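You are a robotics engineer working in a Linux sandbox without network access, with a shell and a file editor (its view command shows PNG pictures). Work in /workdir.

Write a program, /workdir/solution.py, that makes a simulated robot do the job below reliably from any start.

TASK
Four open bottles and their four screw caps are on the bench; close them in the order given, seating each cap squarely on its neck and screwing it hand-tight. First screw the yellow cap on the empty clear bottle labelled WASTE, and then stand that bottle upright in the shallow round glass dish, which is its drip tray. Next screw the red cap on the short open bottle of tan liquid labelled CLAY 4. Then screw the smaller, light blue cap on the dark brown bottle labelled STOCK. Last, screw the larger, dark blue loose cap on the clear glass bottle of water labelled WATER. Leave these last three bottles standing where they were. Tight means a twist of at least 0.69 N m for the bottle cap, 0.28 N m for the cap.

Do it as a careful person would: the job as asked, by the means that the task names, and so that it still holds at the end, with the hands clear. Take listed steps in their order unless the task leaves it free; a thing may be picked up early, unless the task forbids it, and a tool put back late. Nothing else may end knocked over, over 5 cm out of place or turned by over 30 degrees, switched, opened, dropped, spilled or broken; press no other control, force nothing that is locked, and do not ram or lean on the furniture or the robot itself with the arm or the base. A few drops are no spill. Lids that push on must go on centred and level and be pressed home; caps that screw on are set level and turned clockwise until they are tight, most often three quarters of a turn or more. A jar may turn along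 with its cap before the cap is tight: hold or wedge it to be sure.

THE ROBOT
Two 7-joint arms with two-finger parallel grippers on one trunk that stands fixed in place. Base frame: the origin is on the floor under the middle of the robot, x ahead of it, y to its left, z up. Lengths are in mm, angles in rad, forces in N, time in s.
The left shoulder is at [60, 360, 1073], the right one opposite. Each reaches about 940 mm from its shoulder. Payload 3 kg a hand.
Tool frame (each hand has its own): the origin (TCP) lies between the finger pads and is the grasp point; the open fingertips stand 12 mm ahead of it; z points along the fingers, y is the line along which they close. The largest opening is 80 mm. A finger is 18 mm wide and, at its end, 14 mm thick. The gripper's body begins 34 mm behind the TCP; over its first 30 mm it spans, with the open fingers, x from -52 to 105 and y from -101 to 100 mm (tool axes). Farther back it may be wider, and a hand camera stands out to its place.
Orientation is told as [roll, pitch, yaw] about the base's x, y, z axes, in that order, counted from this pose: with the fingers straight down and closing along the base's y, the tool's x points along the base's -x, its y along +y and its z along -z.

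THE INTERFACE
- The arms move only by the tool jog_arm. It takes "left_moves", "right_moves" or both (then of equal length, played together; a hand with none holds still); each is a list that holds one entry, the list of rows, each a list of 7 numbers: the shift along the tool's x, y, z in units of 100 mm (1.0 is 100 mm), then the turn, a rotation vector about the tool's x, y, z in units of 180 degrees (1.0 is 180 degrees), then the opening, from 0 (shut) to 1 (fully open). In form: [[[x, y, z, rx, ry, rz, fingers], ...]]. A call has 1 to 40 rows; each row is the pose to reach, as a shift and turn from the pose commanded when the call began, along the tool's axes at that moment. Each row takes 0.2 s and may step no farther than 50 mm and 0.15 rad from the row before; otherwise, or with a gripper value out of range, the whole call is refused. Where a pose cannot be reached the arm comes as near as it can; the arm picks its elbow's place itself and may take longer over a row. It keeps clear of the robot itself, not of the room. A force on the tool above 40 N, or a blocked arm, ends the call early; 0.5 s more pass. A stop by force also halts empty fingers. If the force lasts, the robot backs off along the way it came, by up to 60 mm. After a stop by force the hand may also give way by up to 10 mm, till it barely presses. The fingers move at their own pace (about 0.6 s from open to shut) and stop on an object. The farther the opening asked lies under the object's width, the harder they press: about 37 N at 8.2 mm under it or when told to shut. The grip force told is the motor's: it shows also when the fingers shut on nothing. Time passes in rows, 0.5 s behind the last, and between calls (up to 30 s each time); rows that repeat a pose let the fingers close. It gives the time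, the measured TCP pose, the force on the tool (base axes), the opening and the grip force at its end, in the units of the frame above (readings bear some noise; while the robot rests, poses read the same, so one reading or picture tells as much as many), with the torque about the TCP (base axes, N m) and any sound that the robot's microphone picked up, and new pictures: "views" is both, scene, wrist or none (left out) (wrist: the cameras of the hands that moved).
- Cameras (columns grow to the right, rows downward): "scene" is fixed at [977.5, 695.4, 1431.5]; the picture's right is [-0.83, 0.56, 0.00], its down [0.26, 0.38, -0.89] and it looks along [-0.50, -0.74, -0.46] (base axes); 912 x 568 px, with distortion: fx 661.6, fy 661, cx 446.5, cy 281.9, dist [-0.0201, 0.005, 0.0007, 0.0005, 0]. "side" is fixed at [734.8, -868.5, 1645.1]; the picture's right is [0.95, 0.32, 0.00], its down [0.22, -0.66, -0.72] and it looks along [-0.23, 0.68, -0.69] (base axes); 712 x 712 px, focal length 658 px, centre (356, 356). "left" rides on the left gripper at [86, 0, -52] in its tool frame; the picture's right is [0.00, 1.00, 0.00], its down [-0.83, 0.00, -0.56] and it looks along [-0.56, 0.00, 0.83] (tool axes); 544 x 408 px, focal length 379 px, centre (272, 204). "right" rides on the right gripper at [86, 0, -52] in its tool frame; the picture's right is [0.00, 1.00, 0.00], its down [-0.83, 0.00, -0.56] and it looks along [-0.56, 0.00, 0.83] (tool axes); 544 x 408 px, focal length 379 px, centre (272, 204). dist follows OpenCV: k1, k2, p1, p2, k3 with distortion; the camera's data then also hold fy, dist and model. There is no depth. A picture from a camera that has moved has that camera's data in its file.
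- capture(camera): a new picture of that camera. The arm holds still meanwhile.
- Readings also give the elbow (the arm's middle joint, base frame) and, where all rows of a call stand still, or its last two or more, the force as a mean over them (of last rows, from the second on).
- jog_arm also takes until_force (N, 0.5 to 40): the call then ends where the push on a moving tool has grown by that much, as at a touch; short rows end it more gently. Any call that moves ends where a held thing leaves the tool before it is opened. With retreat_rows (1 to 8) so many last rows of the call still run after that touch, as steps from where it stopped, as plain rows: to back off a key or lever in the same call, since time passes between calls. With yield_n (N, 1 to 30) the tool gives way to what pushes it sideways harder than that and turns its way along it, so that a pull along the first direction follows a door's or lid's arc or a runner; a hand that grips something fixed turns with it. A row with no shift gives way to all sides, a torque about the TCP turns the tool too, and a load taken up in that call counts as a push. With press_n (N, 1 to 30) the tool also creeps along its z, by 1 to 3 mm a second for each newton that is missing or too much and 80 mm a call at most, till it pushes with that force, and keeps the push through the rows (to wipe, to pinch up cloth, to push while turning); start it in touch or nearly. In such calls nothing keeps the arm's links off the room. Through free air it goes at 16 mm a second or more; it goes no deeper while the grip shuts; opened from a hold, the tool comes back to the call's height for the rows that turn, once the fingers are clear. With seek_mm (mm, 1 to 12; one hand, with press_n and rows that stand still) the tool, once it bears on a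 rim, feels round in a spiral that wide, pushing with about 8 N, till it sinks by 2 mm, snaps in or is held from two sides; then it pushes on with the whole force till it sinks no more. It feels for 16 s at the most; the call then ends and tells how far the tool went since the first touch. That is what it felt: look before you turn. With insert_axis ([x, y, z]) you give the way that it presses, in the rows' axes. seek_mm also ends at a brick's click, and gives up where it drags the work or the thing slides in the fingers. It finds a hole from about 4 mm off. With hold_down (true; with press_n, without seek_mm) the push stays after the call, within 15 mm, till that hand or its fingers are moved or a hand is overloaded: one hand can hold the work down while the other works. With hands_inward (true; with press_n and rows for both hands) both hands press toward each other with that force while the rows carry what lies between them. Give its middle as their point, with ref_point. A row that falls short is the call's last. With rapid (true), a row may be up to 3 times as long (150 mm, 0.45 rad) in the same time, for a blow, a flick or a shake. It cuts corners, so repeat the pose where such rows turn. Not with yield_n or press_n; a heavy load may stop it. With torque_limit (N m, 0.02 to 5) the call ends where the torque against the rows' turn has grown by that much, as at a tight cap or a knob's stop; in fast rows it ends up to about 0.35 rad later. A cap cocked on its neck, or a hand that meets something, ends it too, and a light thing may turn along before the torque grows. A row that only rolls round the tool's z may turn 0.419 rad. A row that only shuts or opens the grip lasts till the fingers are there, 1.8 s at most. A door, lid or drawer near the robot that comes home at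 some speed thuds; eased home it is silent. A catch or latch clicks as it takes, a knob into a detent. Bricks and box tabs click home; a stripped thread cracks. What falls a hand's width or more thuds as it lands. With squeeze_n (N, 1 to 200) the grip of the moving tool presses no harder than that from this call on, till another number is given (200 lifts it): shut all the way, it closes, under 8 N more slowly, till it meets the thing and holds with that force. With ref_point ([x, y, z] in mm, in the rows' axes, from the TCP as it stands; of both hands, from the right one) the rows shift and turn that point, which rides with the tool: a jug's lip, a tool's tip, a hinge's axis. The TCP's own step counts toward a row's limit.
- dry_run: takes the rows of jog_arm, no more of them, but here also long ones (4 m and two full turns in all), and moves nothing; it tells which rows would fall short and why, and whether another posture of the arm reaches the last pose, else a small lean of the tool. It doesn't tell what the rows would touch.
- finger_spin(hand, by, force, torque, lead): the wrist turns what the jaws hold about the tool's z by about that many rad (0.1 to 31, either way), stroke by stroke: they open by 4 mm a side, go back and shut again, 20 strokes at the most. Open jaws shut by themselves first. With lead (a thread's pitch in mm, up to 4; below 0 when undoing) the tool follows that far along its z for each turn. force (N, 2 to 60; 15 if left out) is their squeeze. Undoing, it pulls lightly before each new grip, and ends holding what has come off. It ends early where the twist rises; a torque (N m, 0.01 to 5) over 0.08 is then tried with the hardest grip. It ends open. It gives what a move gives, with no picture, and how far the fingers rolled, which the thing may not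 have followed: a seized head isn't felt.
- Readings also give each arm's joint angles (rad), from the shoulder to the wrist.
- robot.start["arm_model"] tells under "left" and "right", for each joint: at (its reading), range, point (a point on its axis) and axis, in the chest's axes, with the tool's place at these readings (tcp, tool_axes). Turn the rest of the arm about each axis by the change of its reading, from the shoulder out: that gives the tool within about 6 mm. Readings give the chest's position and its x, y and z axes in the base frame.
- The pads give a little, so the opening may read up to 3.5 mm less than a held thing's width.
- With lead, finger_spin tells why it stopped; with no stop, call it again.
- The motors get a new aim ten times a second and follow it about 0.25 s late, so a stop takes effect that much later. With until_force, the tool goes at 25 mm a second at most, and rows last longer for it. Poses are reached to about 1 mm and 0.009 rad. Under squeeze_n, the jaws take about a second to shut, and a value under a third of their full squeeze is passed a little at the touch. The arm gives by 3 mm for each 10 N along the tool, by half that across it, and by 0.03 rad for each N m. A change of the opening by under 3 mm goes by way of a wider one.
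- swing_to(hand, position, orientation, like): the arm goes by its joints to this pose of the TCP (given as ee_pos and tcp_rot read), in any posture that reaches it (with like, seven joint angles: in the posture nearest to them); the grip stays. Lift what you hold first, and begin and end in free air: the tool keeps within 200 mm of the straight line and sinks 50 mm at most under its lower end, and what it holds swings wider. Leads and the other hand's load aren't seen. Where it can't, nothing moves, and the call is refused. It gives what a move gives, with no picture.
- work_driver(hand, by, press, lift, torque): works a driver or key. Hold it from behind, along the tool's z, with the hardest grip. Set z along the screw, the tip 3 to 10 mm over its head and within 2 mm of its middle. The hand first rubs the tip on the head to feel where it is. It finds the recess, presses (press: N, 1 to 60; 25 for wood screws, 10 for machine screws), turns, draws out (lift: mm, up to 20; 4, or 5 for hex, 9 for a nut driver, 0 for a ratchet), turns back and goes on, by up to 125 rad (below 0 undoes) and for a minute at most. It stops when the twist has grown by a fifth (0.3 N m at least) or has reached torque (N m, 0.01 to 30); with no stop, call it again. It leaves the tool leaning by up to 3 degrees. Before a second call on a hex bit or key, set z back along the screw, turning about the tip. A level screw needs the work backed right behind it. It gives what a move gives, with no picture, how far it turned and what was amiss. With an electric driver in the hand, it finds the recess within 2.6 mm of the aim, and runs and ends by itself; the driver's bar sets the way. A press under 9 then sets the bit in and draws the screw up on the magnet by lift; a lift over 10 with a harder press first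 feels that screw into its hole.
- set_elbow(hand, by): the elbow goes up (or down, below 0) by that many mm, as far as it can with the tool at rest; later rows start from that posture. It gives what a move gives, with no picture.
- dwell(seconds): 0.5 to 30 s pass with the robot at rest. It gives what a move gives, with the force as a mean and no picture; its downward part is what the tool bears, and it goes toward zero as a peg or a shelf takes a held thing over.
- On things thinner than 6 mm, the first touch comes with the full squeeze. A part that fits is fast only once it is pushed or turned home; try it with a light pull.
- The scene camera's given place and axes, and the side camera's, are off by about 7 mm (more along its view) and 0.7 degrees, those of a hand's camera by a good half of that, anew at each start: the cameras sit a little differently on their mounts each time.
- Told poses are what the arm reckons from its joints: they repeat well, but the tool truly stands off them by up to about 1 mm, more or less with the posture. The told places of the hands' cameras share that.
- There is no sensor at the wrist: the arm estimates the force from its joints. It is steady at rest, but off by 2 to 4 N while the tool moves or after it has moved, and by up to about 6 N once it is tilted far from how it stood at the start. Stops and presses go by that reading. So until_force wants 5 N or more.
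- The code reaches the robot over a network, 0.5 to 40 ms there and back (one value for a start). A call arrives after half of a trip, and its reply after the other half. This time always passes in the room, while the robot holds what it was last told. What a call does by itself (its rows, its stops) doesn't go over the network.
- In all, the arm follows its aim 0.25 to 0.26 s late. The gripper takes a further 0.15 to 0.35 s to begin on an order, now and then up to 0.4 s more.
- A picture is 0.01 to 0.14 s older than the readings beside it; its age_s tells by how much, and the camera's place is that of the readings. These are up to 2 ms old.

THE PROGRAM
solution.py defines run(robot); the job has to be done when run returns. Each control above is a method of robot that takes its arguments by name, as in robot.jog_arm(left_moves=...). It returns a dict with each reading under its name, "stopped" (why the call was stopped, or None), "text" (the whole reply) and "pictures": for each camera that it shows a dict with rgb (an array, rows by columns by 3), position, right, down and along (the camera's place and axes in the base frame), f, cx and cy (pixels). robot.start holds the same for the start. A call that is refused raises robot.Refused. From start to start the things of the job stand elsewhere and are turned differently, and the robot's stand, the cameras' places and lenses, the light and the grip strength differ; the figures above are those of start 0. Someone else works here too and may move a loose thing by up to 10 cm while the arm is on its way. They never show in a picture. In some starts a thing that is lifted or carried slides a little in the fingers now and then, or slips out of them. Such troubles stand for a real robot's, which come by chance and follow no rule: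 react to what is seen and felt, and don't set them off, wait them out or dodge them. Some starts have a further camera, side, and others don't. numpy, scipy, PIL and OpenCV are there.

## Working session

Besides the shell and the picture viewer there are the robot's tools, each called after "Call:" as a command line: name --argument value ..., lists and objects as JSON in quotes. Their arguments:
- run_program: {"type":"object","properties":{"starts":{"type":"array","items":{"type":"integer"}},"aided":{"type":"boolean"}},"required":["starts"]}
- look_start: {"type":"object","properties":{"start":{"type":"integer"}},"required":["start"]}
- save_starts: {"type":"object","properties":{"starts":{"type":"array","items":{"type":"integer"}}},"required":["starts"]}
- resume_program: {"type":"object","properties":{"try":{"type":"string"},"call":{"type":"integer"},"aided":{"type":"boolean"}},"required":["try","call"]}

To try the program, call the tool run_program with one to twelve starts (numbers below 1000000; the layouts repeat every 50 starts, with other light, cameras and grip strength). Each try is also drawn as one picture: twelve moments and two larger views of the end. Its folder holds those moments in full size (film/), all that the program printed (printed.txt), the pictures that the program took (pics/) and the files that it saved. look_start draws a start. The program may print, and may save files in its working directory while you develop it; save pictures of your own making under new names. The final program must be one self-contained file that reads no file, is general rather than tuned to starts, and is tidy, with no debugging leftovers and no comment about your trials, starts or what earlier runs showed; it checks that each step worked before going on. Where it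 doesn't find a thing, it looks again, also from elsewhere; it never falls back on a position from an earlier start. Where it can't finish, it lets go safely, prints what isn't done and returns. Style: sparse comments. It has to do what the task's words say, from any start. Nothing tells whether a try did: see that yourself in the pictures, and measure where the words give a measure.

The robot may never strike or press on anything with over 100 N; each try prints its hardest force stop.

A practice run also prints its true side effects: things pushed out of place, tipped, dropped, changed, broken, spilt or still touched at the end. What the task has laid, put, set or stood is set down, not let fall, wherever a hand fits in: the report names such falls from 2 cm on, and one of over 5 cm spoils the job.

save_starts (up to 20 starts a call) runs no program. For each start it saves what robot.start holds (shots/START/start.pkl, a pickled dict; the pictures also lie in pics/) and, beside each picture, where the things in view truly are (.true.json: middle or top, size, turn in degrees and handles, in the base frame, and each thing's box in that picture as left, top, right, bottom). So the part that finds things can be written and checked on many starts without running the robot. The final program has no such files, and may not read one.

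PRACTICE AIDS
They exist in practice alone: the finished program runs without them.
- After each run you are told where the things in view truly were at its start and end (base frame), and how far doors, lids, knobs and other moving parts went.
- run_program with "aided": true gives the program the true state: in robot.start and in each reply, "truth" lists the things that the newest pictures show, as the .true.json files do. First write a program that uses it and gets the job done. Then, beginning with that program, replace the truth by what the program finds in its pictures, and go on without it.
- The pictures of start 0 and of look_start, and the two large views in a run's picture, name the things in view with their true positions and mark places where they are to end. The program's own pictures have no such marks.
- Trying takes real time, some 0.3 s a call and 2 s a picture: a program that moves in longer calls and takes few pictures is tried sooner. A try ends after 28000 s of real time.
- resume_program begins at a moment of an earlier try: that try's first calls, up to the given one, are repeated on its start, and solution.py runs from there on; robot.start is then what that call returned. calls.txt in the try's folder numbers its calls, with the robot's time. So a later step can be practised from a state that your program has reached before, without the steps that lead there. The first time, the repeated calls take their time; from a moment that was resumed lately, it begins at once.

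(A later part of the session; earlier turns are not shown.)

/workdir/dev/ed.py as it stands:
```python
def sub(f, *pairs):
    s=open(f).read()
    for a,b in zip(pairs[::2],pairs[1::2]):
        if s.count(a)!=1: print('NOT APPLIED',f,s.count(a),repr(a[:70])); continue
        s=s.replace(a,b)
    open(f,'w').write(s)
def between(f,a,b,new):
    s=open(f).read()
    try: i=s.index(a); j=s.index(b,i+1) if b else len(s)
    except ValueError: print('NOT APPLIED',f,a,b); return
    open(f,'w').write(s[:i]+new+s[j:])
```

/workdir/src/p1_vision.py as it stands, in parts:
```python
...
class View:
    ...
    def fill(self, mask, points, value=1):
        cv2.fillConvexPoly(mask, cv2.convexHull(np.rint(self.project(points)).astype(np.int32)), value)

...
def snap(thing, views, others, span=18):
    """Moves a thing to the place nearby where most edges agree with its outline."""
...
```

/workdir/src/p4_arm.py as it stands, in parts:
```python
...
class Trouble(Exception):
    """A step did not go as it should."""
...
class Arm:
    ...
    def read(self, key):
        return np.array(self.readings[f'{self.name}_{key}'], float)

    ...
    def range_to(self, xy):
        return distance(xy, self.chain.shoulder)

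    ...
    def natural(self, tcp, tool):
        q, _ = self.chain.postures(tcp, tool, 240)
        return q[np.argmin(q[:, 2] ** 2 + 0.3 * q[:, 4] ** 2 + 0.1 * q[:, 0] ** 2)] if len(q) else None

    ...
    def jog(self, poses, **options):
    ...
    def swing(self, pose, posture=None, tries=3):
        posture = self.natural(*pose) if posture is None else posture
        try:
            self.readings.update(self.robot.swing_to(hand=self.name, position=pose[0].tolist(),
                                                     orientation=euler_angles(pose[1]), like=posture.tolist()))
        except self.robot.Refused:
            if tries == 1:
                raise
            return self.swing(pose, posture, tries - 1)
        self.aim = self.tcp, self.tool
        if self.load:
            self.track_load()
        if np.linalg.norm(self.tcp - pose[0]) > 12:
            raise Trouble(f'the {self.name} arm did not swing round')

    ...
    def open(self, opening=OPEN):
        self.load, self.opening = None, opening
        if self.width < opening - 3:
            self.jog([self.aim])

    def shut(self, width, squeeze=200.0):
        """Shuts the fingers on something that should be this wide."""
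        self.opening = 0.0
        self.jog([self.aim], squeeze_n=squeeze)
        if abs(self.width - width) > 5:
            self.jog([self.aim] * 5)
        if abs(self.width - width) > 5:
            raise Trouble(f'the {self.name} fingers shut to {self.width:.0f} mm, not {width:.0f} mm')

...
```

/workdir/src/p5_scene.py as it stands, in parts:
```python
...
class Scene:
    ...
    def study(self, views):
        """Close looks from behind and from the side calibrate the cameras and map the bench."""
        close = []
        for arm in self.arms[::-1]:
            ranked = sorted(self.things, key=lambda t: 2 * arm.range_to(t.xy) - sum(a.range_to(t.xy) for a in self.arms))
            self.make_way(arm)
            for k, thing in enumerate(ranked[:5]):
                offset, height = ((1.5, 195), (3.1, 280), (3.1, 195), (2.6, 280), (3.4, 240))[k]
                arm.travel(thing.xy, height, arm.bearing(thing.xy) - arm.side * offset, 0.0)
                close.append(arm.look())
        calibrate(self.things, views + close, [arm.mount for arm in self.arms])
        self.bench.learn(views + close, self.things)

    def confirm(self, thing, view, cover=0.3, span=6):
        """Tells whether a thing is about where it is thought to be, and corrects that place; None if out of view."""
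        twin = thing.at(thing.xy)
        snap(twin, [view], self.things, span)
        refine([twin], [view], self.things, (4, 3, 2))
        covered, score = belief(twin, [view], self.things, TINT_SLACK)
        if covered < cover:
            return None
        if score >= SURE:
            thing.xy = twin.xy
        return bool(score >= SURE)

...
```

View /workdir/start0/pics/000_side.png

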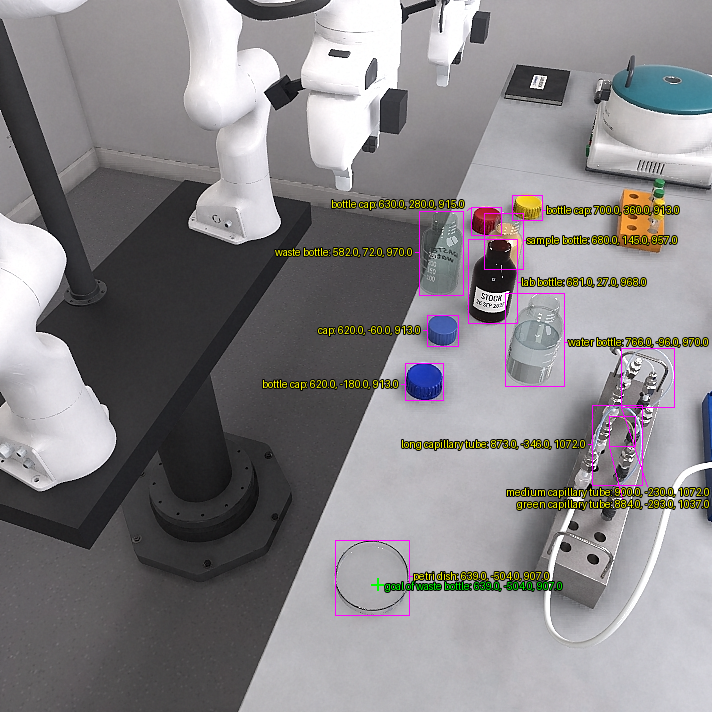

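```bash
cd /workdir && cat src/p1_vision.py src/p2_kin.py
```

```text
class Thing:
    def __init__(self, name, xy=None):
        self.name, self.kind, self.xy = name, KINDS[name], xy
        self.foot = 0.0
        self.cap, self.cap_level = None, 0.0
        self.astray = self.threaded = self.occupied = False

    @property
    def top(self):
        return self.foot + (self.cap_level + self.cap.kind.height if self.cap else self.kind.height)

    def profiles(self):
        kind = self.kind
        head = [(r, z + self.cap_level) for r, z in self.cap.kind.body] if self.cap else kind.neck
        ring = None if self.cap and kind.ring and kind.ring[0][1] > self.cap_level - 10 else kind.ring
        return [p for p in (kind.body, head, ring) if p]

    def cylinders(self):
        """The solid as (radius, top) pairs."""
        if not self.kind.neck:
            return [(self.kind.radius, self.top)]
        head = self.cap.kind.radius if self.cap else self.kind.neck[0][0] + 1
        return [(self.kind.radius, self.foot + self.kind.height - 32), (head, self.top)]

    def at(self, xy):
        twin = Thing(self.name, np.array(xy, float))
        twin.foot, twin.cap, twin.cap_level = self.foot, self.cap, self.cap_level
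        return twin


def contour(profile, foot, eye):
    """The closed curve on a convex profile that an eye above it sees as its outline."""
    r, z = np.array(profile).T
    phi = np.linspace(0, 2 * math.pi, 73)
    radial = np.stack([np.cos(phi), np.sin(phi), 0 * phi], 1)
    sight = eye - foot
    k = np.argmax((r - (radial @ sight)[:, None]) / np.maximum(sight[2] - z, 1.0), 1)
    return foot + radial * r[k, None] + np.outer(z[k], UP)


class View:
    """A hand camera's picture. mount, shared by the camera's views, corrects its told place."""

    def __init__(self, picture, mount, tcp, tool, opening):
        self.mount = mount
        self.told_place = np.array(picture['position'], float)
        self.told_axes = np.array([picture['right'], picture['down'], picture['along']], float)
        self.f, self.centre = picture['f'], np.array([picture['cx'], picture['cy']]) - 0.5
        rgb = np.asarray(picture['rgb'], np.float32)
        self.size = np.array(rgb.shape[1::-1])
        self.blocked = np.zeros(rgb.shape[:2], np.uint8)
        for side in (1, -1):
            finger = [(x, side * (opening / 2 + y), z) for x in (-13, 14)
                      for y, z in ((-7, 18), (20, 18), (-7, -34), (36, -34))]
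            self.fill(self.blocked, tcp + np.array(finger) @ tool.T)
        soft = cv2.GaussianBlur(rgb, (0, 0), 1.5) + 1
        pixels = soft[::3, ::3][self.blocked[::3, ::3] == 0]
        pixels = pixels[pixels.min(1) >= 0.75 * np.percentile(pixels.min(1), 88)]
        grey = np.median(pixels, 0)
        self.image = cv2.GaussianBlur(rgb, (0, 0), 0.8) / grey
        soft = soft / grey + 0.03
        self.tone = np.dstack([np.log(soft[..., 0] / soft[..., 1]), np.log(soft[..., 2] / soft[..., 1]), soft.max(2)])

    def pose(self, nudge=0.0):
        mount = self.mount + nudge
        return (self.told_place + mount[:3] @ self.told_axes,
                Rot.from_rotvec(mount[3:] / 500).as_matrix() @ self.told_axes)

    @property
    def eye(self):
        return self.told_place + self.mount[:3] @ self.told_axes

    def project(self, points, nudge=0.0):
        place, axes = self.pose(nudge)
        d = (points - place) @ axes.T
        return self.centre + np.clip(self.f * d[..., :2] / np.maximum(d[..., 2:], 1.0), -9e3, 9e3)

    def fill(self, mask, points, value=1):
        cv2.fillConvexPoly(mask, cv2.convexHull(np.rint(self.project(points)).astype(np.int32)), value)

    def lookup(self, image, uv, outside):
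        cell = np.rint(uv).astype(int)
        inside = ((cell >= 3) & (cell < self.size - 3)).all(-1)
        cell = cell * inside[..., None]
        return np.where(inside, image[cell[..., 1], cell[..., 0]], outside)

    def sample(self, image, points, mask):
        uv = self.project(points)
        return self.lookup(image, uv, 0)[self.lookup(mask, uv, 1) == 0]

    def coloured(self, colour, slack=0.0):
        low, high = np.float32(np.transpose(colour) + slack * np.outer([-1, 1], [1, 1, 0]))
        return ((self.tone >= low) & (self.tone <= high)).all(2)

    def bare(self, things):
        """The plain areas that reach in between the things: bare bench."""
        soft = np.log(cv2.GaussianBlur(self.image, (0, 0), 1.2) + 0.1)
        slope = np.hypot(cv2.Sobel(soft, -1, 1, 0), cv2.Sobel(soft, -1, 0, 1)).max(2) / 8
        plain = (slope < 0.016) & self.coloured(((-0.1, 0.1), (-0.1, 0.1), (0.5, 9))) & (self.blocked == 0)
        count, labels = cv2.connectedComponents(cv2.erode(plain.astype(np.uint8), np.ones((5, 5), np.uint8)))
        between = np.zeros_like(self.blocked)
        feet = np.array([above(thing.xy, 0) for thing in things])
        feet = feet[(feet - self.eye) @ self.told_axes[2] > 60]
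        if len(feet) > 2:
            self.fill(between, feet)
        overlap = np.bincount(labels[between > 0], minlength=count)
        return (overlap[labels] > 300) & (labels > 0)

    def faces(self, thing):
        return (above(thing.xy, thing.top) - self.eye) @ self.told_axes[2] > 45

    def contours(self, thing):
        return [contour(p, above(thing.xy, thing.foot), self.eye) for p in thing.profiles()]

    def hidden(self, things, behind):
        """Pixels covered by the fingers and by the things in front of `behind`."""
        mask = self.blocked.copy()
        for thing in filter(self.faces, things):
            nearer = distance(thing.xy, self.eye) < distance(behind.xy, self.eye) and thing.foot > behind.foot - 50
            if thing.name != behind.name and thing.kind.body and (nearer or thing.foot > behind.foot):
                for curve in self.contours(thing):
                    self.fill(mask, curve)
        return cv2.dilate(mask, np.ones((7, 7), np.uint8))

    def outline(self, thing, hidden):
        """Visible points on a thing's edges, their normals in the picture, and their share of all."""
        if not self.faces(thing):
            return np.zeros((0, 3)), np.zeros((0, 2)), 0.0
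        profiles, curves = thing.profiles(), self.contours(thing)
        points, normals, total = [], [], 0
        for i, curve in enumerate(curves):
            uv = self.project(curve)
            length = np.r_[0, np.cumsum(np.linalg.norm(np.diff(uv, axis=0), axis=1))]
            t = np.interp(np.arange(0, length[-1] - 1, max(3, length[-1] / 200)), length, np.arange(len(uv)))
            j = t.astype(int)
            p = curve[j] + (t - j)[:, None] * (curve[j + 1] - curve[j])
            own = np.zeros_like(hidden)
            for k, other in enumerate(curves):
                if k != i and len(profiles[k]) > 1 and (len(profiles[i]) > 1 or thing.cap and k == 1):
                    if not (thing.cap and i == 1):
                        self.fill(own, other)
            here = self.project(p)
            edge = self.lookup(cv2.dilate(own, np.ones((5, 5), np.uint8)), here, 0) == 0
            seen = edge & (self.lookup(hidden, here, 1) == 0)
            total += edge.sum()
            points.append(p[seen])
            normals.append((unit(uv[j + 1] - uv[j])[:, ::-1] * [1, -1])[seen])
        points = np.concatenate(points)
        return points, np.concatenate(normals), len(points) / max(total, 1)

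    def edges(self, thing, uv, normals, reach, contrast=0.045):
        """Offsets and strengths (0 to 1) of the edges that cross each normal; thin glass shows as dark lines."""
        steps = np.arange(-reach - 3, reach + 4)
        line = uv[:, None] + steps[:, None] * normals[:, None]
        along = (normals[:, ::-1] * [-1, 1])[:, None]
        strips = [cv2.remap(self.image, (line + k * along).astype(np.float32), None, cv2.INTER_LINEAR,
                            borderMode=cv2.BORDER_REPLICATE) for k in (-2, -1, 0, 1, 2)]
        mean = sum(strips) / 5
        if thing.kind.body:
            slope = np.linalg.norm(mean[:, 3:-1] - mean[:, 1:-3], axis=2)
        else:
            slope = (mean[:, 4:] + mean[:, :-4] - 2 * mean[:, 2:-2]).mean(2)
        askew = np.linalg.norm(strips[4] - strips[0], axis=2)[:, 3:-3] / 2
        left, mid, right = slope[:, :-2], slope[:, 1:-1], slope[:, 2:]
        peak = (mid > left) & (mid >= right) & (askew < 0.5 * mid)
        shift = np.clip(0.5 * (left - right) / np.minimum(left - 2 * mid + right, -1e-6), -0.5, 0.5)
        return steps[3:-3] + shift, peak * np.clip((mid - 0.015) / contrast, 0, 1)

    def nearest_edges(self, thing, uv, normals, reach, **options):
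        offset, strength = self.edges(thing, uv, normals, reach, **options)
        strength = strength / (1 + (3 * offset / reach) ** 2)
        best = np.arange(len(uv)), strength.argmax(1)
        return offset[best], strength[best]

    def evidence(self, thing, others, slack):
        """(share of the thing in view, how well its edges show, how well its colour shows)."""
        hidden = self.hidden(others, thing)
        points, normals, share = self.outline(thing, hidden)
        if len(points) < 12:
            return 0.0, 0.0, 0.0
        offset, strength = self.edges(thing, self.project(points), normals, 3)
        edge = (strength * np.exp(-0.5 * (offset / 1.5) ** 2)).max(1).mean()
        if not thing.kind.colour:
            return share, edge, 1.0
        core = np.zeros_like(hidden)
        self.fill(core, contour(thing.kind.body, above(thing.xy, thing.foot), self.eye))
        match = self.coloured(thing.kind.colour, slack)
        if thing.cap:
            lid = np.zeros_like(hidden)
            self.fill(lid, self.contours(thing)[1])
            core, match = core | lid, np.where(lid, self.coloured(thing.cap.kind.colour), match)
        core = (core > 0) & (hidden == 0)
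        return share, edge, (match & core).sum() / max(core.sum(), 1)


def belief(thing, views, others, slack=0.0):
    """(how much of the thing the views cover, 0 to 1 for how well it shows at its place)."""
    share, edge, colour = np.array([v.evidence(thing, others, slack) for v in views]).T
    weight = share ** 2 / max((share ** 2).sum(), 1e-9)
    return share.max(), float(weight @ (edge * np.minimum(colour / 0.4, 1)))


def snap(thing, views, others, span=18):
    """Moves a thing to the place nearby where most edges agree with its outline."""
    grid = np.mgrid[-span:span + 0.1:1.0, -span:span + 0.1:1.0].reshape(2, -1).T
    score = np.zeros(len(grid))
    for view in views:
        points, normals, _ = view.outline(thing, view.hidden(others, thing))
        if len(points) < 12:
            continue
        uv = view.project(points)
        gain = np.array([dot(view.project(points + e) - uv, normals) for e in np.eye(3)[:2]])
        shifts = np.rint(grid @ gain).astype(int)
        reach = int(np.abs(shifts).max())
        strength = ndimage.gaussian_filter1d(view.edges(thing, uv, normals, reach)[1], 1.2, axis=1)
        score += strength[np.arange(len(uv)), shifts + reach].sum(1)
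    if score.max() > 0:
        thing.xy = thing.xy + grid[score.argmax()]


def refine(things, views, others, reaches=(5, 3, 2, 2), mounts=()):
    """Fits the things' places, and the given camera mounts, to the edges in the views."""
    first = 2 * len(things)
    for reach in reaches:
        size = first + 6 * len(mounts)
        normal = np.diag(np.r_[np.full(first, 0.02), np.full(size - first, 0.4)])
        rhs = np.r_[np.zeros(first), -0.4 * np.ravel(mounts)]
        for view in views:
            slots = [first + 6 * k for k, m in enumerate(mounts) if m is view.mount]
            for i, thing in enumerate(things):
                points, normals, _ = view.outline(thing, view.hidden(others, thing))
                if len(points) < 12:
                    continue
                uv = view.project(points)
                offset, weight = view.nearest_edges(thing, uv, normals, reach)
                if (weight > 0).mean() < 0.35:
                    continue
                moved = [view.project(points + e) for e in np.eye(3)[:2]]
                columns = [2 * i, 2 * i + 1]
                for slot in slots:
                    moved += [view.project(points, e) for e in np.eye(6)]
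                    columns += range(slot, slot + 6)
                jacobian = np.array([dot(m - uv, normals) for m in moved])
                normal[np.ix_(columns, columns)] += (jacobian * weight) @ jacobian.T
                rhs[columns] += jacobian @ (weight * offset)
        step = np.linalg.solve(normal, rhs)
        for i, thing in enumerate(things):
            thing.xy = thing.xy + step[2 * i:2 * i + 2]
        for k, mount in enumerate(mounts):
            mount += step[first + 6 * k:first + 6 * k + 6]


def calibrate(things, views, mounts):
    """Seeks each thing in each view by itself, then fits places and mounts till these sightings agree."""
    def misfit(x):
        for part, values in zip([thing.xy for thing in things] + mounts, np.split(x, cuts)):
            part[:] = values
        misses = [(view.project(above(thing.xy, 0.7 * thing.top)) - uv) / 2 for view, thing, uv in sightings]
        return np.concatenate(misses + [mount / 6 for mount in mounts])

    cuts = np.cumsum([2] * len(things) + [6] * len(mounts))[:-1]
    for span in (20, 7):
        sightings = []
        for view in views:
            for thing in things:
                twin = thing.at(thing.xy)
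                snap(twin, [view], things, span)
                refine([twin], [view], things, (5,))
                covered, score = belief(twin, [view], things)
                if covered > 0.5 and score > 0.2:
                    sightings.append((view, thing, view.project(above(twin.xy, 0.7 * thing.top))))
        misfit(least_squares(misfit, np.concatenate([thing.xy for thing in things] + mounts), loss='soft_l1',
                             max_nfev=25).x)
    refine(things, views, things, (6, 4, 3, 2, 2), mounts)


def square_to(axis, hint):
    """Two unit vectors square to the axis, the first as near to the hint as may be."""
    first = unit(hint - (hint @ axis) * axis)
    return np.array([first, np.cross(axis, first)])


def cap_edges(kind, middle, axis, eye):
    """Points on the edges that an eye sees of a cap in any pose, and the edges' directions there."""
    sight = eye - middle
    plane = square_to(axis, sight)
    limb = math.acos(min(kind.radius / max(sight @ plane[0], 1), 1))
    curves, corners = [], []
    for radius, z in np.array(kind.body)[[0, -1]] - [0, kind.height / 2]:
        span = math.pi if (sight @ axis - z) * z > 0 else limb
        phi = np.r_[np.linspace(-span, span, int(12 * span) + 2), -limb, limb]
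        ring = middle + z * axis + radius * np.c_[np.cos(phi), np.sin(phi)] @ plane
        curves.append(ring[:-2])
        corners.append(ring[-2:])
    curves += [np.linspace(a, b, 8) for a, b in zip(*corners) if limb > 0.7]
    return np.concatenate([(c[1:] + c[:-1]) / 2 for c in curves]), np.concatenate([np.diff(c, axis=0) for c in curves])


def fit_cap(cap, middle, axis, views, masks, reaches=(9, 6, 4, 3, 2), free=(1, 1, 1, 1, 1)):
    """Fits a cap's x, y, z, yaw and lean to the edges outside the masks; gives (match from 0 to 1, middle, axis)."""
    for reach in reaches:
        rows, misses, weights = [], [], []
        turns = square_to(axis, UP + [1e-3, 0, 0]) / 30
        for view, mask in zip(views, masks):
            points, along = cap_edges(cap.kind, middle, axis, view.eye)
            uv = view.project(points)
            seen = view.lookup(mask, uv, 1) == 0
            normals = unit(view.project(points + along) - uv)[:, ::-1] * [1, -1]
            offset, weight = view.nearest_edges(cap, uv, normals, reach, contrast=0.35)
            moves = [*np.eye(3), *(np.cross(turn, points - middle) for turn in turns)]
            rows.append(np.transpose([dot(view.project(points + move) - uv, normals) for move in moves])[seen])
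            misses.append(offset[seen])
            weights.append(weight[seen])
        rows, misses, weights = map(np.concatenate, (rows, misses, weights))
        step = np.linalg.solve((rows.T * weights) @ rows + np.diag(np.where(free, 0.5, 1e9)), rows.T @ (weights * misses))
        middle, axis = middle + step[:3], unit(axis + np.cross(step[3:] @ turns, axis))
    return weights.sum() / max(len(weights), 30 * len(views)), middle, axis


class Grid:
    """Square cells over the ground that the arms can cover."""

    def __init__(self, cell):
        self.cell, self.corner = cell, np.array([-100.0, -1150.0])
        self.shape = (int(1250 / cell), int(2300 / cell))
        self.xy = self.corner + cell * np.moveaxis(np.indices(self.shape), 0, -1)

    def level(self, height):
        return np.dstack([self.xy, np.full(self.shape, BENCH + height)])

    def index(self, xy):
        cell = np.clip(np.rint((xy[..., :2] - self.corner) / self.cell).astype(int), 0, np.array(self.shape) - 1)
        return cell[..., 0], cell[..., 1]


def candidates(thing, views, count):
    """Likely places of a thing, by its colour or, if it has none, by its ring."""
    grid = Grid(5.0 if thing.kind.colour else 2.5)
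    votes, looks = np.zeros(grid.shape), np.zeros(grid.shape)
    for view in views:
        if thing.kind.colour:
            low, high = thing.kind.body[0][1], thing.kind.body[-1][1]
            low = min(thing.kind.ring[0][1], high) - 30 if thing.kind.ring else low
            layers = [(thing.kind.colour, np.linspace(low, high, 5)[1:4])]
            if thing.cap:
                layers = [(thing.cap.kind.colour, thing.cap_level + np.array([6, 13, 20]))]
            for colour, heights in layers:
                blur = 0.45 * thing.kind.radius * view.f / (view.eye[2] - BENCH + 60)
                match = cv2.GaussianBlur(view.coloured(colour).astype(np.float32), (0, 0), blur)
                for height in heights:
                    uv = view.project(grid.level(thing.foot + height))
                    seen = view.lookup(view.blocked, uv, 1) == 0
                    votes += seen * view.lookup(match, uv, 0)
                    looks += seen
        else:
            radius, height = thing.kind.ring[0]
            grey = view.image.mean(2)
            line = np.abs(cv2.GaussianBlur(grey, (0, 0), 0.8) - cv2.GaussianBlur(grey, (0, 0), 2.5))
            line = cv2.GaussianBlur(np.minimum(line, 0.04) / 0.04, (0, 0), 1.0)
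            uv = view.project(grid.level(height))
            seen = (view.lookup(view.blocked, uv, 1) == 0).astype(np.float32)
            line = seen * view.lookup(line, uv, 0).astype(np.float32)
            r = grid.cell * np.hypot(*np.mgrid[-26:27, -26:27])
            ring, beside = np.abs(r - radius) < 2, np.abs(np.abs(r - radius) - 11) < 3
            kernel = (ring / ring.sum() - beside / beside.sum()).astype(np.float32)
            votes += 3 * cv2.filter2D(line, -1, kernel)
            looks += 3 * cv2.filter2D(seen, -1, (ring / ring.sum()).astype(np.float32))
    score = votes / (looks + 2)
    peaks = (score == ndimage.maximum_filter(score, int(45 / grid.cell))) & (score > 0.04)
    return grid.xy[peaks][np.argsort(-score[peaks])[:count]]


def find(thing, views, others, allowed=lambda xy: True):
    """The best supported (place, belief) of a thing in the views; other things' places are taken."""
    best = (None, 0.0)
    places = [xy for xy in candidates(thing, views, 30) if allowed(xy)]
    for xy in places[:4]:
        twin = thing.at(xy)
        snap(twin, views, others)
        refine([twin], views, others, (4, 2))
        covered, score = belief(twin, views, others)
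        taken = any(o.name != thing.name and o.kind.body and distance(o.xy, twin.xy) < 35 for o in others)
        if covered > 0.5 and not taken and score > best[1]:
            best = (twin.xy, score)
    return best


def resting_poses(kind, xy, level):
    """Ways in which a cap may lie, as (middle, axis, what is free, likelihood)."""
    ways = [(0.0, 1, (1, 1, 0, 0, 0), 1.0), (math.pi, 1, (1, 1, 0, 0, 0), 1.0), (math.pi / 2, 12, (1, 1, 1, 1, 0), 0.9),
            (0.6, 6, (1, 1, 1, 1, 1), 0.65), (math.pi - 0.6, 6, (1, 1, 1, 1, 1), 0.65)]
    for lean, count, free, likelihood in ways:
        middle = above(xy, level + kind.radius * math.sin(lean) + kind.height / 2 * abs(math.cos(lean)))
        for angle in np.arange(count) * 2 * math.pi / count:
            yield middle, np.r_[math.sin(lean) * heading(angle), math.cos(lean)], free, likelihood


def is_hollow(cap, middle, upward, views, masks):
    """Whether a cap's upper end is the open one: a top is brighter than the cap's side, an inner wall is not."""
    ratio, angles = 1.0, np.linspace(-0.9, 0.9, 15)
    for view, mask in zip(views, masks):
        arc = cap.kind.radius * np.c_[np.cos(angles), np.sin(angles)] @ square_to(upward, view.eye - middle)
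        face, side = (view.sample(view.tone[..., 2], middle + points, mask)
                      for points in (cap.kind.height / 2 * upward - 0.62 * arc, arc))
        if min(len(face), len(side)) > 3:
            ratio *= np.median(face) / np.median(side) / 1.05
    return ratio < 1


def find_fallen(cap, places, views, others):
    """The best supported (match, middle, axis) of a cap that lies anyhow near one of the places."""
    best = (0.0, None, None)
    colours = [view.coloured(cap.kind.colour) for view in views]
    for xy, level in places:
        twin = cap.at(xy)
        twin.foot = level
        masks = [view.hidden(others, twin) for view in views]
        for middle, axis, free, likelihood in resting_poses(cap.kind, xy, level):
            match, middle, axis = fit_cap(cap, middle, axis, views, masks, (14, 10, 7, 5, 3, 2), free)
            inner = middle + 0.6 * (cap_edges(cap.kind, middle, axis, views[-1].eye)[0] - middle)
            shown = np.concatenate([v.sample(colour, inner, mask) for v, colour, mask in zip(views, colours, masks)])
            match *= likelihood * min(shown.sum() / (0.5 * len(shown) + 1), 1)
            if match > best[0]:
                if abs(axis[2]) > 0.75:
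                    upward = axis * np.sign(axis[2])
                    axis = -upward if is_hollow(cap, middle, upward, views, masks) else upward
                best = (match, middle, axis)
    return best


class Bench:
    """Where the bench's top is, and how high other gear may stand on it."""
    LEVELS = np.arange(0, 141, 10.0)

    def __init__(self):
        self.grid = Grid(10.0)
        self.voxels = np.array([self.grid.level(height) for height in self.LEVELS], np.float32)
        self.empty, self.seen, self.cluttered = (np.zeros(self.voxels.shape[:3], bool) for _ in range(3))
        self.top = self.height = None

    def learn(self, views, things):
        """Space is empty where bare bench shows behind it."""
        masks = [view.bare(things) for view in views]
        if self.top is None:
            self.top = self.behind_edge(np.any([view.lookup(bare, view.project(self.voxels[0]), False)
                                                for view, bare in zip(views, masks)], 0))
        for view, bare in zip(views, masks):
            known = np.zeros_like(view.blocked)
            for thing in filter(view.faces, things):
                halo = [(thing.kind.radius + 18, 0), (thing.kind.radius + 6, thing.top - thing.foot)]
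                view.fill(known, contour(halo, above(thing.xy, thing.foot), view.eye))
            sorts = np.select([view.blocked > 0, bare, known > 0], [0, 1, 2], 3).astype(np.uint8)
            sort = view.lookup(sorts, view.project(self.voxels), 0)
            self.seen |= sort > 0
            self.empty |= sort == 1
            self.cluttered |= sort == 3
        for thing in things:
            if thing.foot < 5:
                self.empty[:, np.linalg.norm(self.grid.xy - thing.xy, axis=2) < thing.kind.radius + 28] = True
        self.height = self.heights()

    def behind_edge(self, bare):
        hull = cv2.convexHull(self.grid.xy[bare].astype(np.float32))
        corners = cv2.approxPolyDP(hull, 12, True)[:, 0]
        sides = np.roll(corners, -1, 0) - corners
        inward = unit(sides[:, ::-1] * [-1, 1])
        inward *= np.sign(dot(corners.mean(0) - corners, inward))[:, None]
        front = np.argmax(np.linalg.norm(sides, axis=1) * dot(unit(corners + sides / 2), inward))
        return (self.grid.xy - corners[front]) @ inward[front] > -5

    def heights(self):
        solid = self.top & ~self.empty & (self.cluttered | ~self.seen)
        footprint = ndimage.binary_opening(solid[0], np.ones((3, 3)))
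        solid &= ndimage.distance_transform_edt(~footprint) < 9
        height = (solid * (self.LEVELS + 5)[:, None, None]).max(0)
        return np.where(ndimage.binary_erosion(footprint & solid[-1], iterations=4), 215.0, height)


def twist_between(a, b, axis):
    return np.arctan2(dot(np.cross(a, b), axis), dot(a, b) - dot(a, axis) * dot(b, axis))


class Chain:
    """Kinematics of one arm, from the model that the robot tells."""

    def __init__(self, model, start):
        chest = np.array(start['chest axes']).T
        origin = np.array(start['chest position'])
        self.at = np.array(model['at'])
        self.lo, self.hi = np.array(model['range']).T
        self.point = np.array(model['point']) @ chest.T + origin
        self.axis = unit(np.array(model['axis']) @ chest.T)
        self.tcp = chest @ model['tcp'] + origin
        self.tool = chest @ np.array(model['tool_axes']).T
        P, A = self.point, self.axis
        self.shoulder = P[0]
        upper, fore = P[3] - P[0], P[4] - P[3]
        self.upper, self.fore = np.linalg.norm(upper), np.linalg.norm(fore)
        self.upper_skew = math.acos(abs(unit(upper) @ A[2]))
        self.fore_skew = math.acos(abs(unit(fore) @ A[4]))
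        self.wrist = self.tool.T @ (P[5] - self.tcp)
        self.a6, self.a7 = self.tool.T @ A[5], self.tool.T @ A[6]
        self.sign = np.sign([upper @ A[2], np.cross(upper, fore) @ A[3], fore @ A[4]])
        self.zero = self.at - self.twists(list(A), self.tool[:, 0])

    @staticmethod
    def twists(axes, tool_x):
        a = [np.array([0.0, 1.0, 0.0])] + axes + [tool_x]
        return np.stack([twist_between(a[i], a[i + 2], a[i + 1]) for i in range(7)], -1)

    def forward(self, q):
        R, t, points, axes = np.eye(3), np.zeros(3), [], []
        for p, a, d in zip(self.point, self.axis, np.asarray(q) - self.at):
            points.append(R @ p + t)
            axes.append(R @ a)
            turn = Rot.from_rotvec(a * d).as_matrix()
            t = t + R @ (p - turn @ p)
            R = R @ turn
        return R @ self.tcp + t, R @ self.tool, np.array(points), np.array(axes)

    def postures(self, p, R, n=60):
        """All sampled joint solutions for a tool pose, each with its margin to the limits."""
        q7 = np.linspace(self.lo[6], self.hi[6], n)
        back = Rot.from_rotvec(np.outer(self.at[6] - q7, self.a7))
        wrist = p + back.apply(self.wrist) @ R.T
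        a6 = back.apply(self.a6) @ R.T
        line = wrist - self.shoulder
        d = np.linalg.norm(line, axis=1)
        line = line / d[:, None]
        at_wrist = np.arccos(np.clip((d * d + self.fore ** 2 - self.upper ** 2) / (2 * d * self.fore), -1, 1))
        at_shoulder = np.arccos(np.clip((d * d + self.upper ** 2 - self.fore ** 2) / (2 * d * self.upper), -1, 1))
        e1 = unit(line - dot(line, a6)[:, None] * a6)
        e2 = np.cross(a6, e1)
        c = np.cos(at_wrist + self.fore_skew) / np.maximum(dot(line, e1), 1e-6)
        ok = np.tile((c < 1) & (d < self.upper + self.fore), 2)
        s = np.sqrt(np.maximum(1 - c * c, 0))
        a5 = np.concatenate([c[:, None] * e1 + k * s[:, None] * e2 for k in (1, -1)])[ok]
        line, a6 = np.tile(line, (2, 1))[ok], np.tile(a6, (2, 1))[ok]
        lean = np.tile(at_shoulder + self.upper_skew, 2)[ok, None]
        side = -unit(a5 - dot(a5, line)[:, None] * line)
        a3 = np.cos(lean) * line + np.sin(lean) * side
        a4 = np.cross(side, line)
        a1 = np.broadcast_to(self.axis[0], a3.shape)
        a7 = np.broadcast_to(R @ self.a7, a3.shape)
        a2 = unit(np.cross(a1, a3))
        s3, s4, s5 = self.sign
        q = np.concatenate([self.twists([a1, k * a2, s3 * a3, s4 * a4, s5 * a5, a6, a7], R[:, 0]) for k in (1, -1)])
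        mid = (self.lo + self.hi) / 2
        q = mid + wrap(q + self.zero - mid)
        margin = np.minimum(q - self.lo, self.hi - q).min(1) if len(q) else np.zeros(0)
        return q[margin > 0], margin[margin > 0]

    def balls(self, q):
        """Spheres (centres, radii) that cover the elbow, the upper arm, the forearm and the wrist."""
        tcp, tool, points, axes = self.forward(q)
        elbow, wrist = points[3], points[4]
        start = wrist - dot(wrist - elbow, axes[4]) * axes[4]
        centres = [elbow, (elbow + self.shoulder) / 2, *np.linspace(start, wrist, 5)[1:],
                   wrist + 70 * axes[5], wrist - 70 * axes[5], tcp - 215 * tool[:, 2], tcp - 150 * tool[:, 2]]
        return np.array(centres), np.array([95, 75, 75, 75, 75, 60, 55, 55, 58, 50])
```

```bash
cd /workdir && python3 - <<'E'
exec(open('dev/ed.py').read())
sub('src/p4_arm.py','''        posture = self.natural(*pose) if posture is None else posture
        try:''','''        posture = self.natural(*pose) if posture is None else posture
        if posture is None:
            raise Trouble(f'the {self.name} arm has no posture for its next pose')
        try:''')
sub('src/p1_vision.py','''        step = np.linalg.solve((rows.T * weights) @ rows + np.diag(np.where(free, 0.5, 1e9)), rows.T @ (weights * misses))
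''','''        damping = np.diag(np.where(free, 0.5, 1e9))
        step = np.linalg.solve((rows.T * weights) @ rows + damping, rows.T @ (weights * misses))
''')
sub('src/p5_scene.py','''        for arm in self.arms[::-1]:
            ranked = sorted(self.things, key=lambda t: 2 * arm.range_to(t.xy) - sum(a.range_to(t.xy) for a in self.arms))
''','''        for arm, other in (self.arms[::-1], self.arms):
            ranked = sorted(self.things, key=lambda thing: arm.range_to(thing.xy) - other.range_to(thing.xy))
''')
E
cat > dev/lint.py <<'E'
import ast,re,collections
s=open('solution.py').read();t=ast.parse(s)
for i,l in enumerate(s.split('\n'),1):
    if len(l)>120 or l!=l.rstrip(): print('long/trailing',i,len(l))
words=collections.Counter(re.findall(r'\w+',s))
for n in ast.walk(t):
    if isinstance(n,(ast.FunctionDef,ast.ClassDef)) and words[n.name]<2: print('unused def',n.name)
    if isinstance(n,ast.FunctionDef):
        loads={x.id for x in ast.walk(n) if isinstance(x,ast.Name) and isinstance(x.ctx,ast.Load)}
        for x in ast.walk(n):
            if isinstance(x,ast.Name) and isinstance(x.ctx,ast.Store) and x.id not in loads and x.id!='_': print('unused local',n.name,x.id)
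        for a in n.args.args:
            if a.arg not in loads and a.arg!='self': print('unused arg',n.name,a.arg)
for n in t.body:
    if isinstance(n,ast.Assign):
        for x in n.targets:
            if words[x.id]<2: print('unused const',x.id)
loads={x.attr for x in ast.walk(t) if isinstance(x,ast.Attribute) and isinstance(x.ctx,ast.Load)}
print('unused attrs',{x.attr for x in ast.walk(t) if isinstance(x,ast.Attribute) and isinstance(x.ctx,ast.Store)}-loads)
# defaults never overridden
calls=collections.defaultdict(list)
for x in ast.walk(t):
    if isinstance(x,ast.Call): calls[getattr(x.func,'attr',getattr(x.func,'id',None))].append(x)
for n in ast.walk(t):
    if isinstance(n,ast.FunctionDef) and n.args.defaults and n.name!='__init__':
        args=[a.arg for a in n.args.args if a.arg!='self']
        for k in range(len(args)-len(n.args.defaults),len(args)):
            if not any(len(c.args)>k or any(isinstance(a,ast.Starred) for a in c.args) or any(kw.arg in (args[k],None) for kw in c.keywords) for c in calls[n.name]): print('default never overridden',n.name,args[k])
E
./build.sh && python3 dev/lint.py; ls runs/022_start123
```

```text
1872 solution.py
unused local refine mount
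unused local refine mount
unused attrs set()
default never overridden fill value
default never overridden shut squeeze
default never overridden confirm span
calls.txt
film
film.png
log.txt
pics
printed.txt
solution.py
view003.png
view005.png
view007.png
view009.png
view012.png
view014.png
view016.png
view018.png
view020.png
view022.png
view024.png
view028.png
view030.png
view032.png
view034.png
view036.png
view039.png
view041.png
view043.png
view047.png
view061.png
view067.png
view109.png
view111.png
view115.png
view117.png
view120.png
view124.png
view128.png
view134.png
view137.png
view141.png
view146.png
view162.png
view165.png
view168.png
view172.png
view175.png
view180.png
view186.png
view222.png
view224.png
view226.png
view230.png
view233.png
view238.png
view242.png
view246.png
view250.png
view254.png
view270.png
view275.png
view281.png
view321.png
view323.png
view325.png
view329.png
view344.png
view347.png
view349.png
view354.png
view357.png
view362.png
view367.png
view404.png
view406.png
view408.png
view413.png
view416.png
view421.png
view426.png
view428.png
view432.png
view436.png
views.pkl
```

```bash
cd /workdir && python3 - <<'E'
exec(open('dev/ed.py').read())
sub('src/p1_vision.py','def fill(self, mask, points, value=1):','def fill(self, mask, points):','.astype(np.int32)), value)','.astype(np.int32)), 1)')
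sub('src/p4_arm.py','def shut(self, width, squeeze=200.0):','def shut(self, width):','self.jog([self.aim], squeeze_n=squeeze)','self.jog([self.aim])')
sub('src/p5_scene.py','def confirm(self, thing, view, cover=0.3, span=6):','def confirm(self, thing, view, cover=0.3):','snap(twin, [view], self.things, span)','snap(twin, [view], self.things, 6)')
E
./build.sh && python3 dev/lint.py; ./build.sh dbg; ls runs | sed 's/.*start//' | sort -n | uniq | tr '\n' ' '
```

```text
1872 solution.py
unused local refine mount
unused local refine mount
unused attrs set()
1953 solution.py
0 1 2 3 4 5 6 7 8 9 10 11 12 13 14 15 16 17 18 19 20 21 22 23 24 25 26 27 28 29 50 52 56 58 60 61 62 63 64 65 66 67 68 69 70 71 72 73 76 77 78 103 106 110 113 114 116 118 119 123 127 128 155 157 159 160 165 166 168 170 
```

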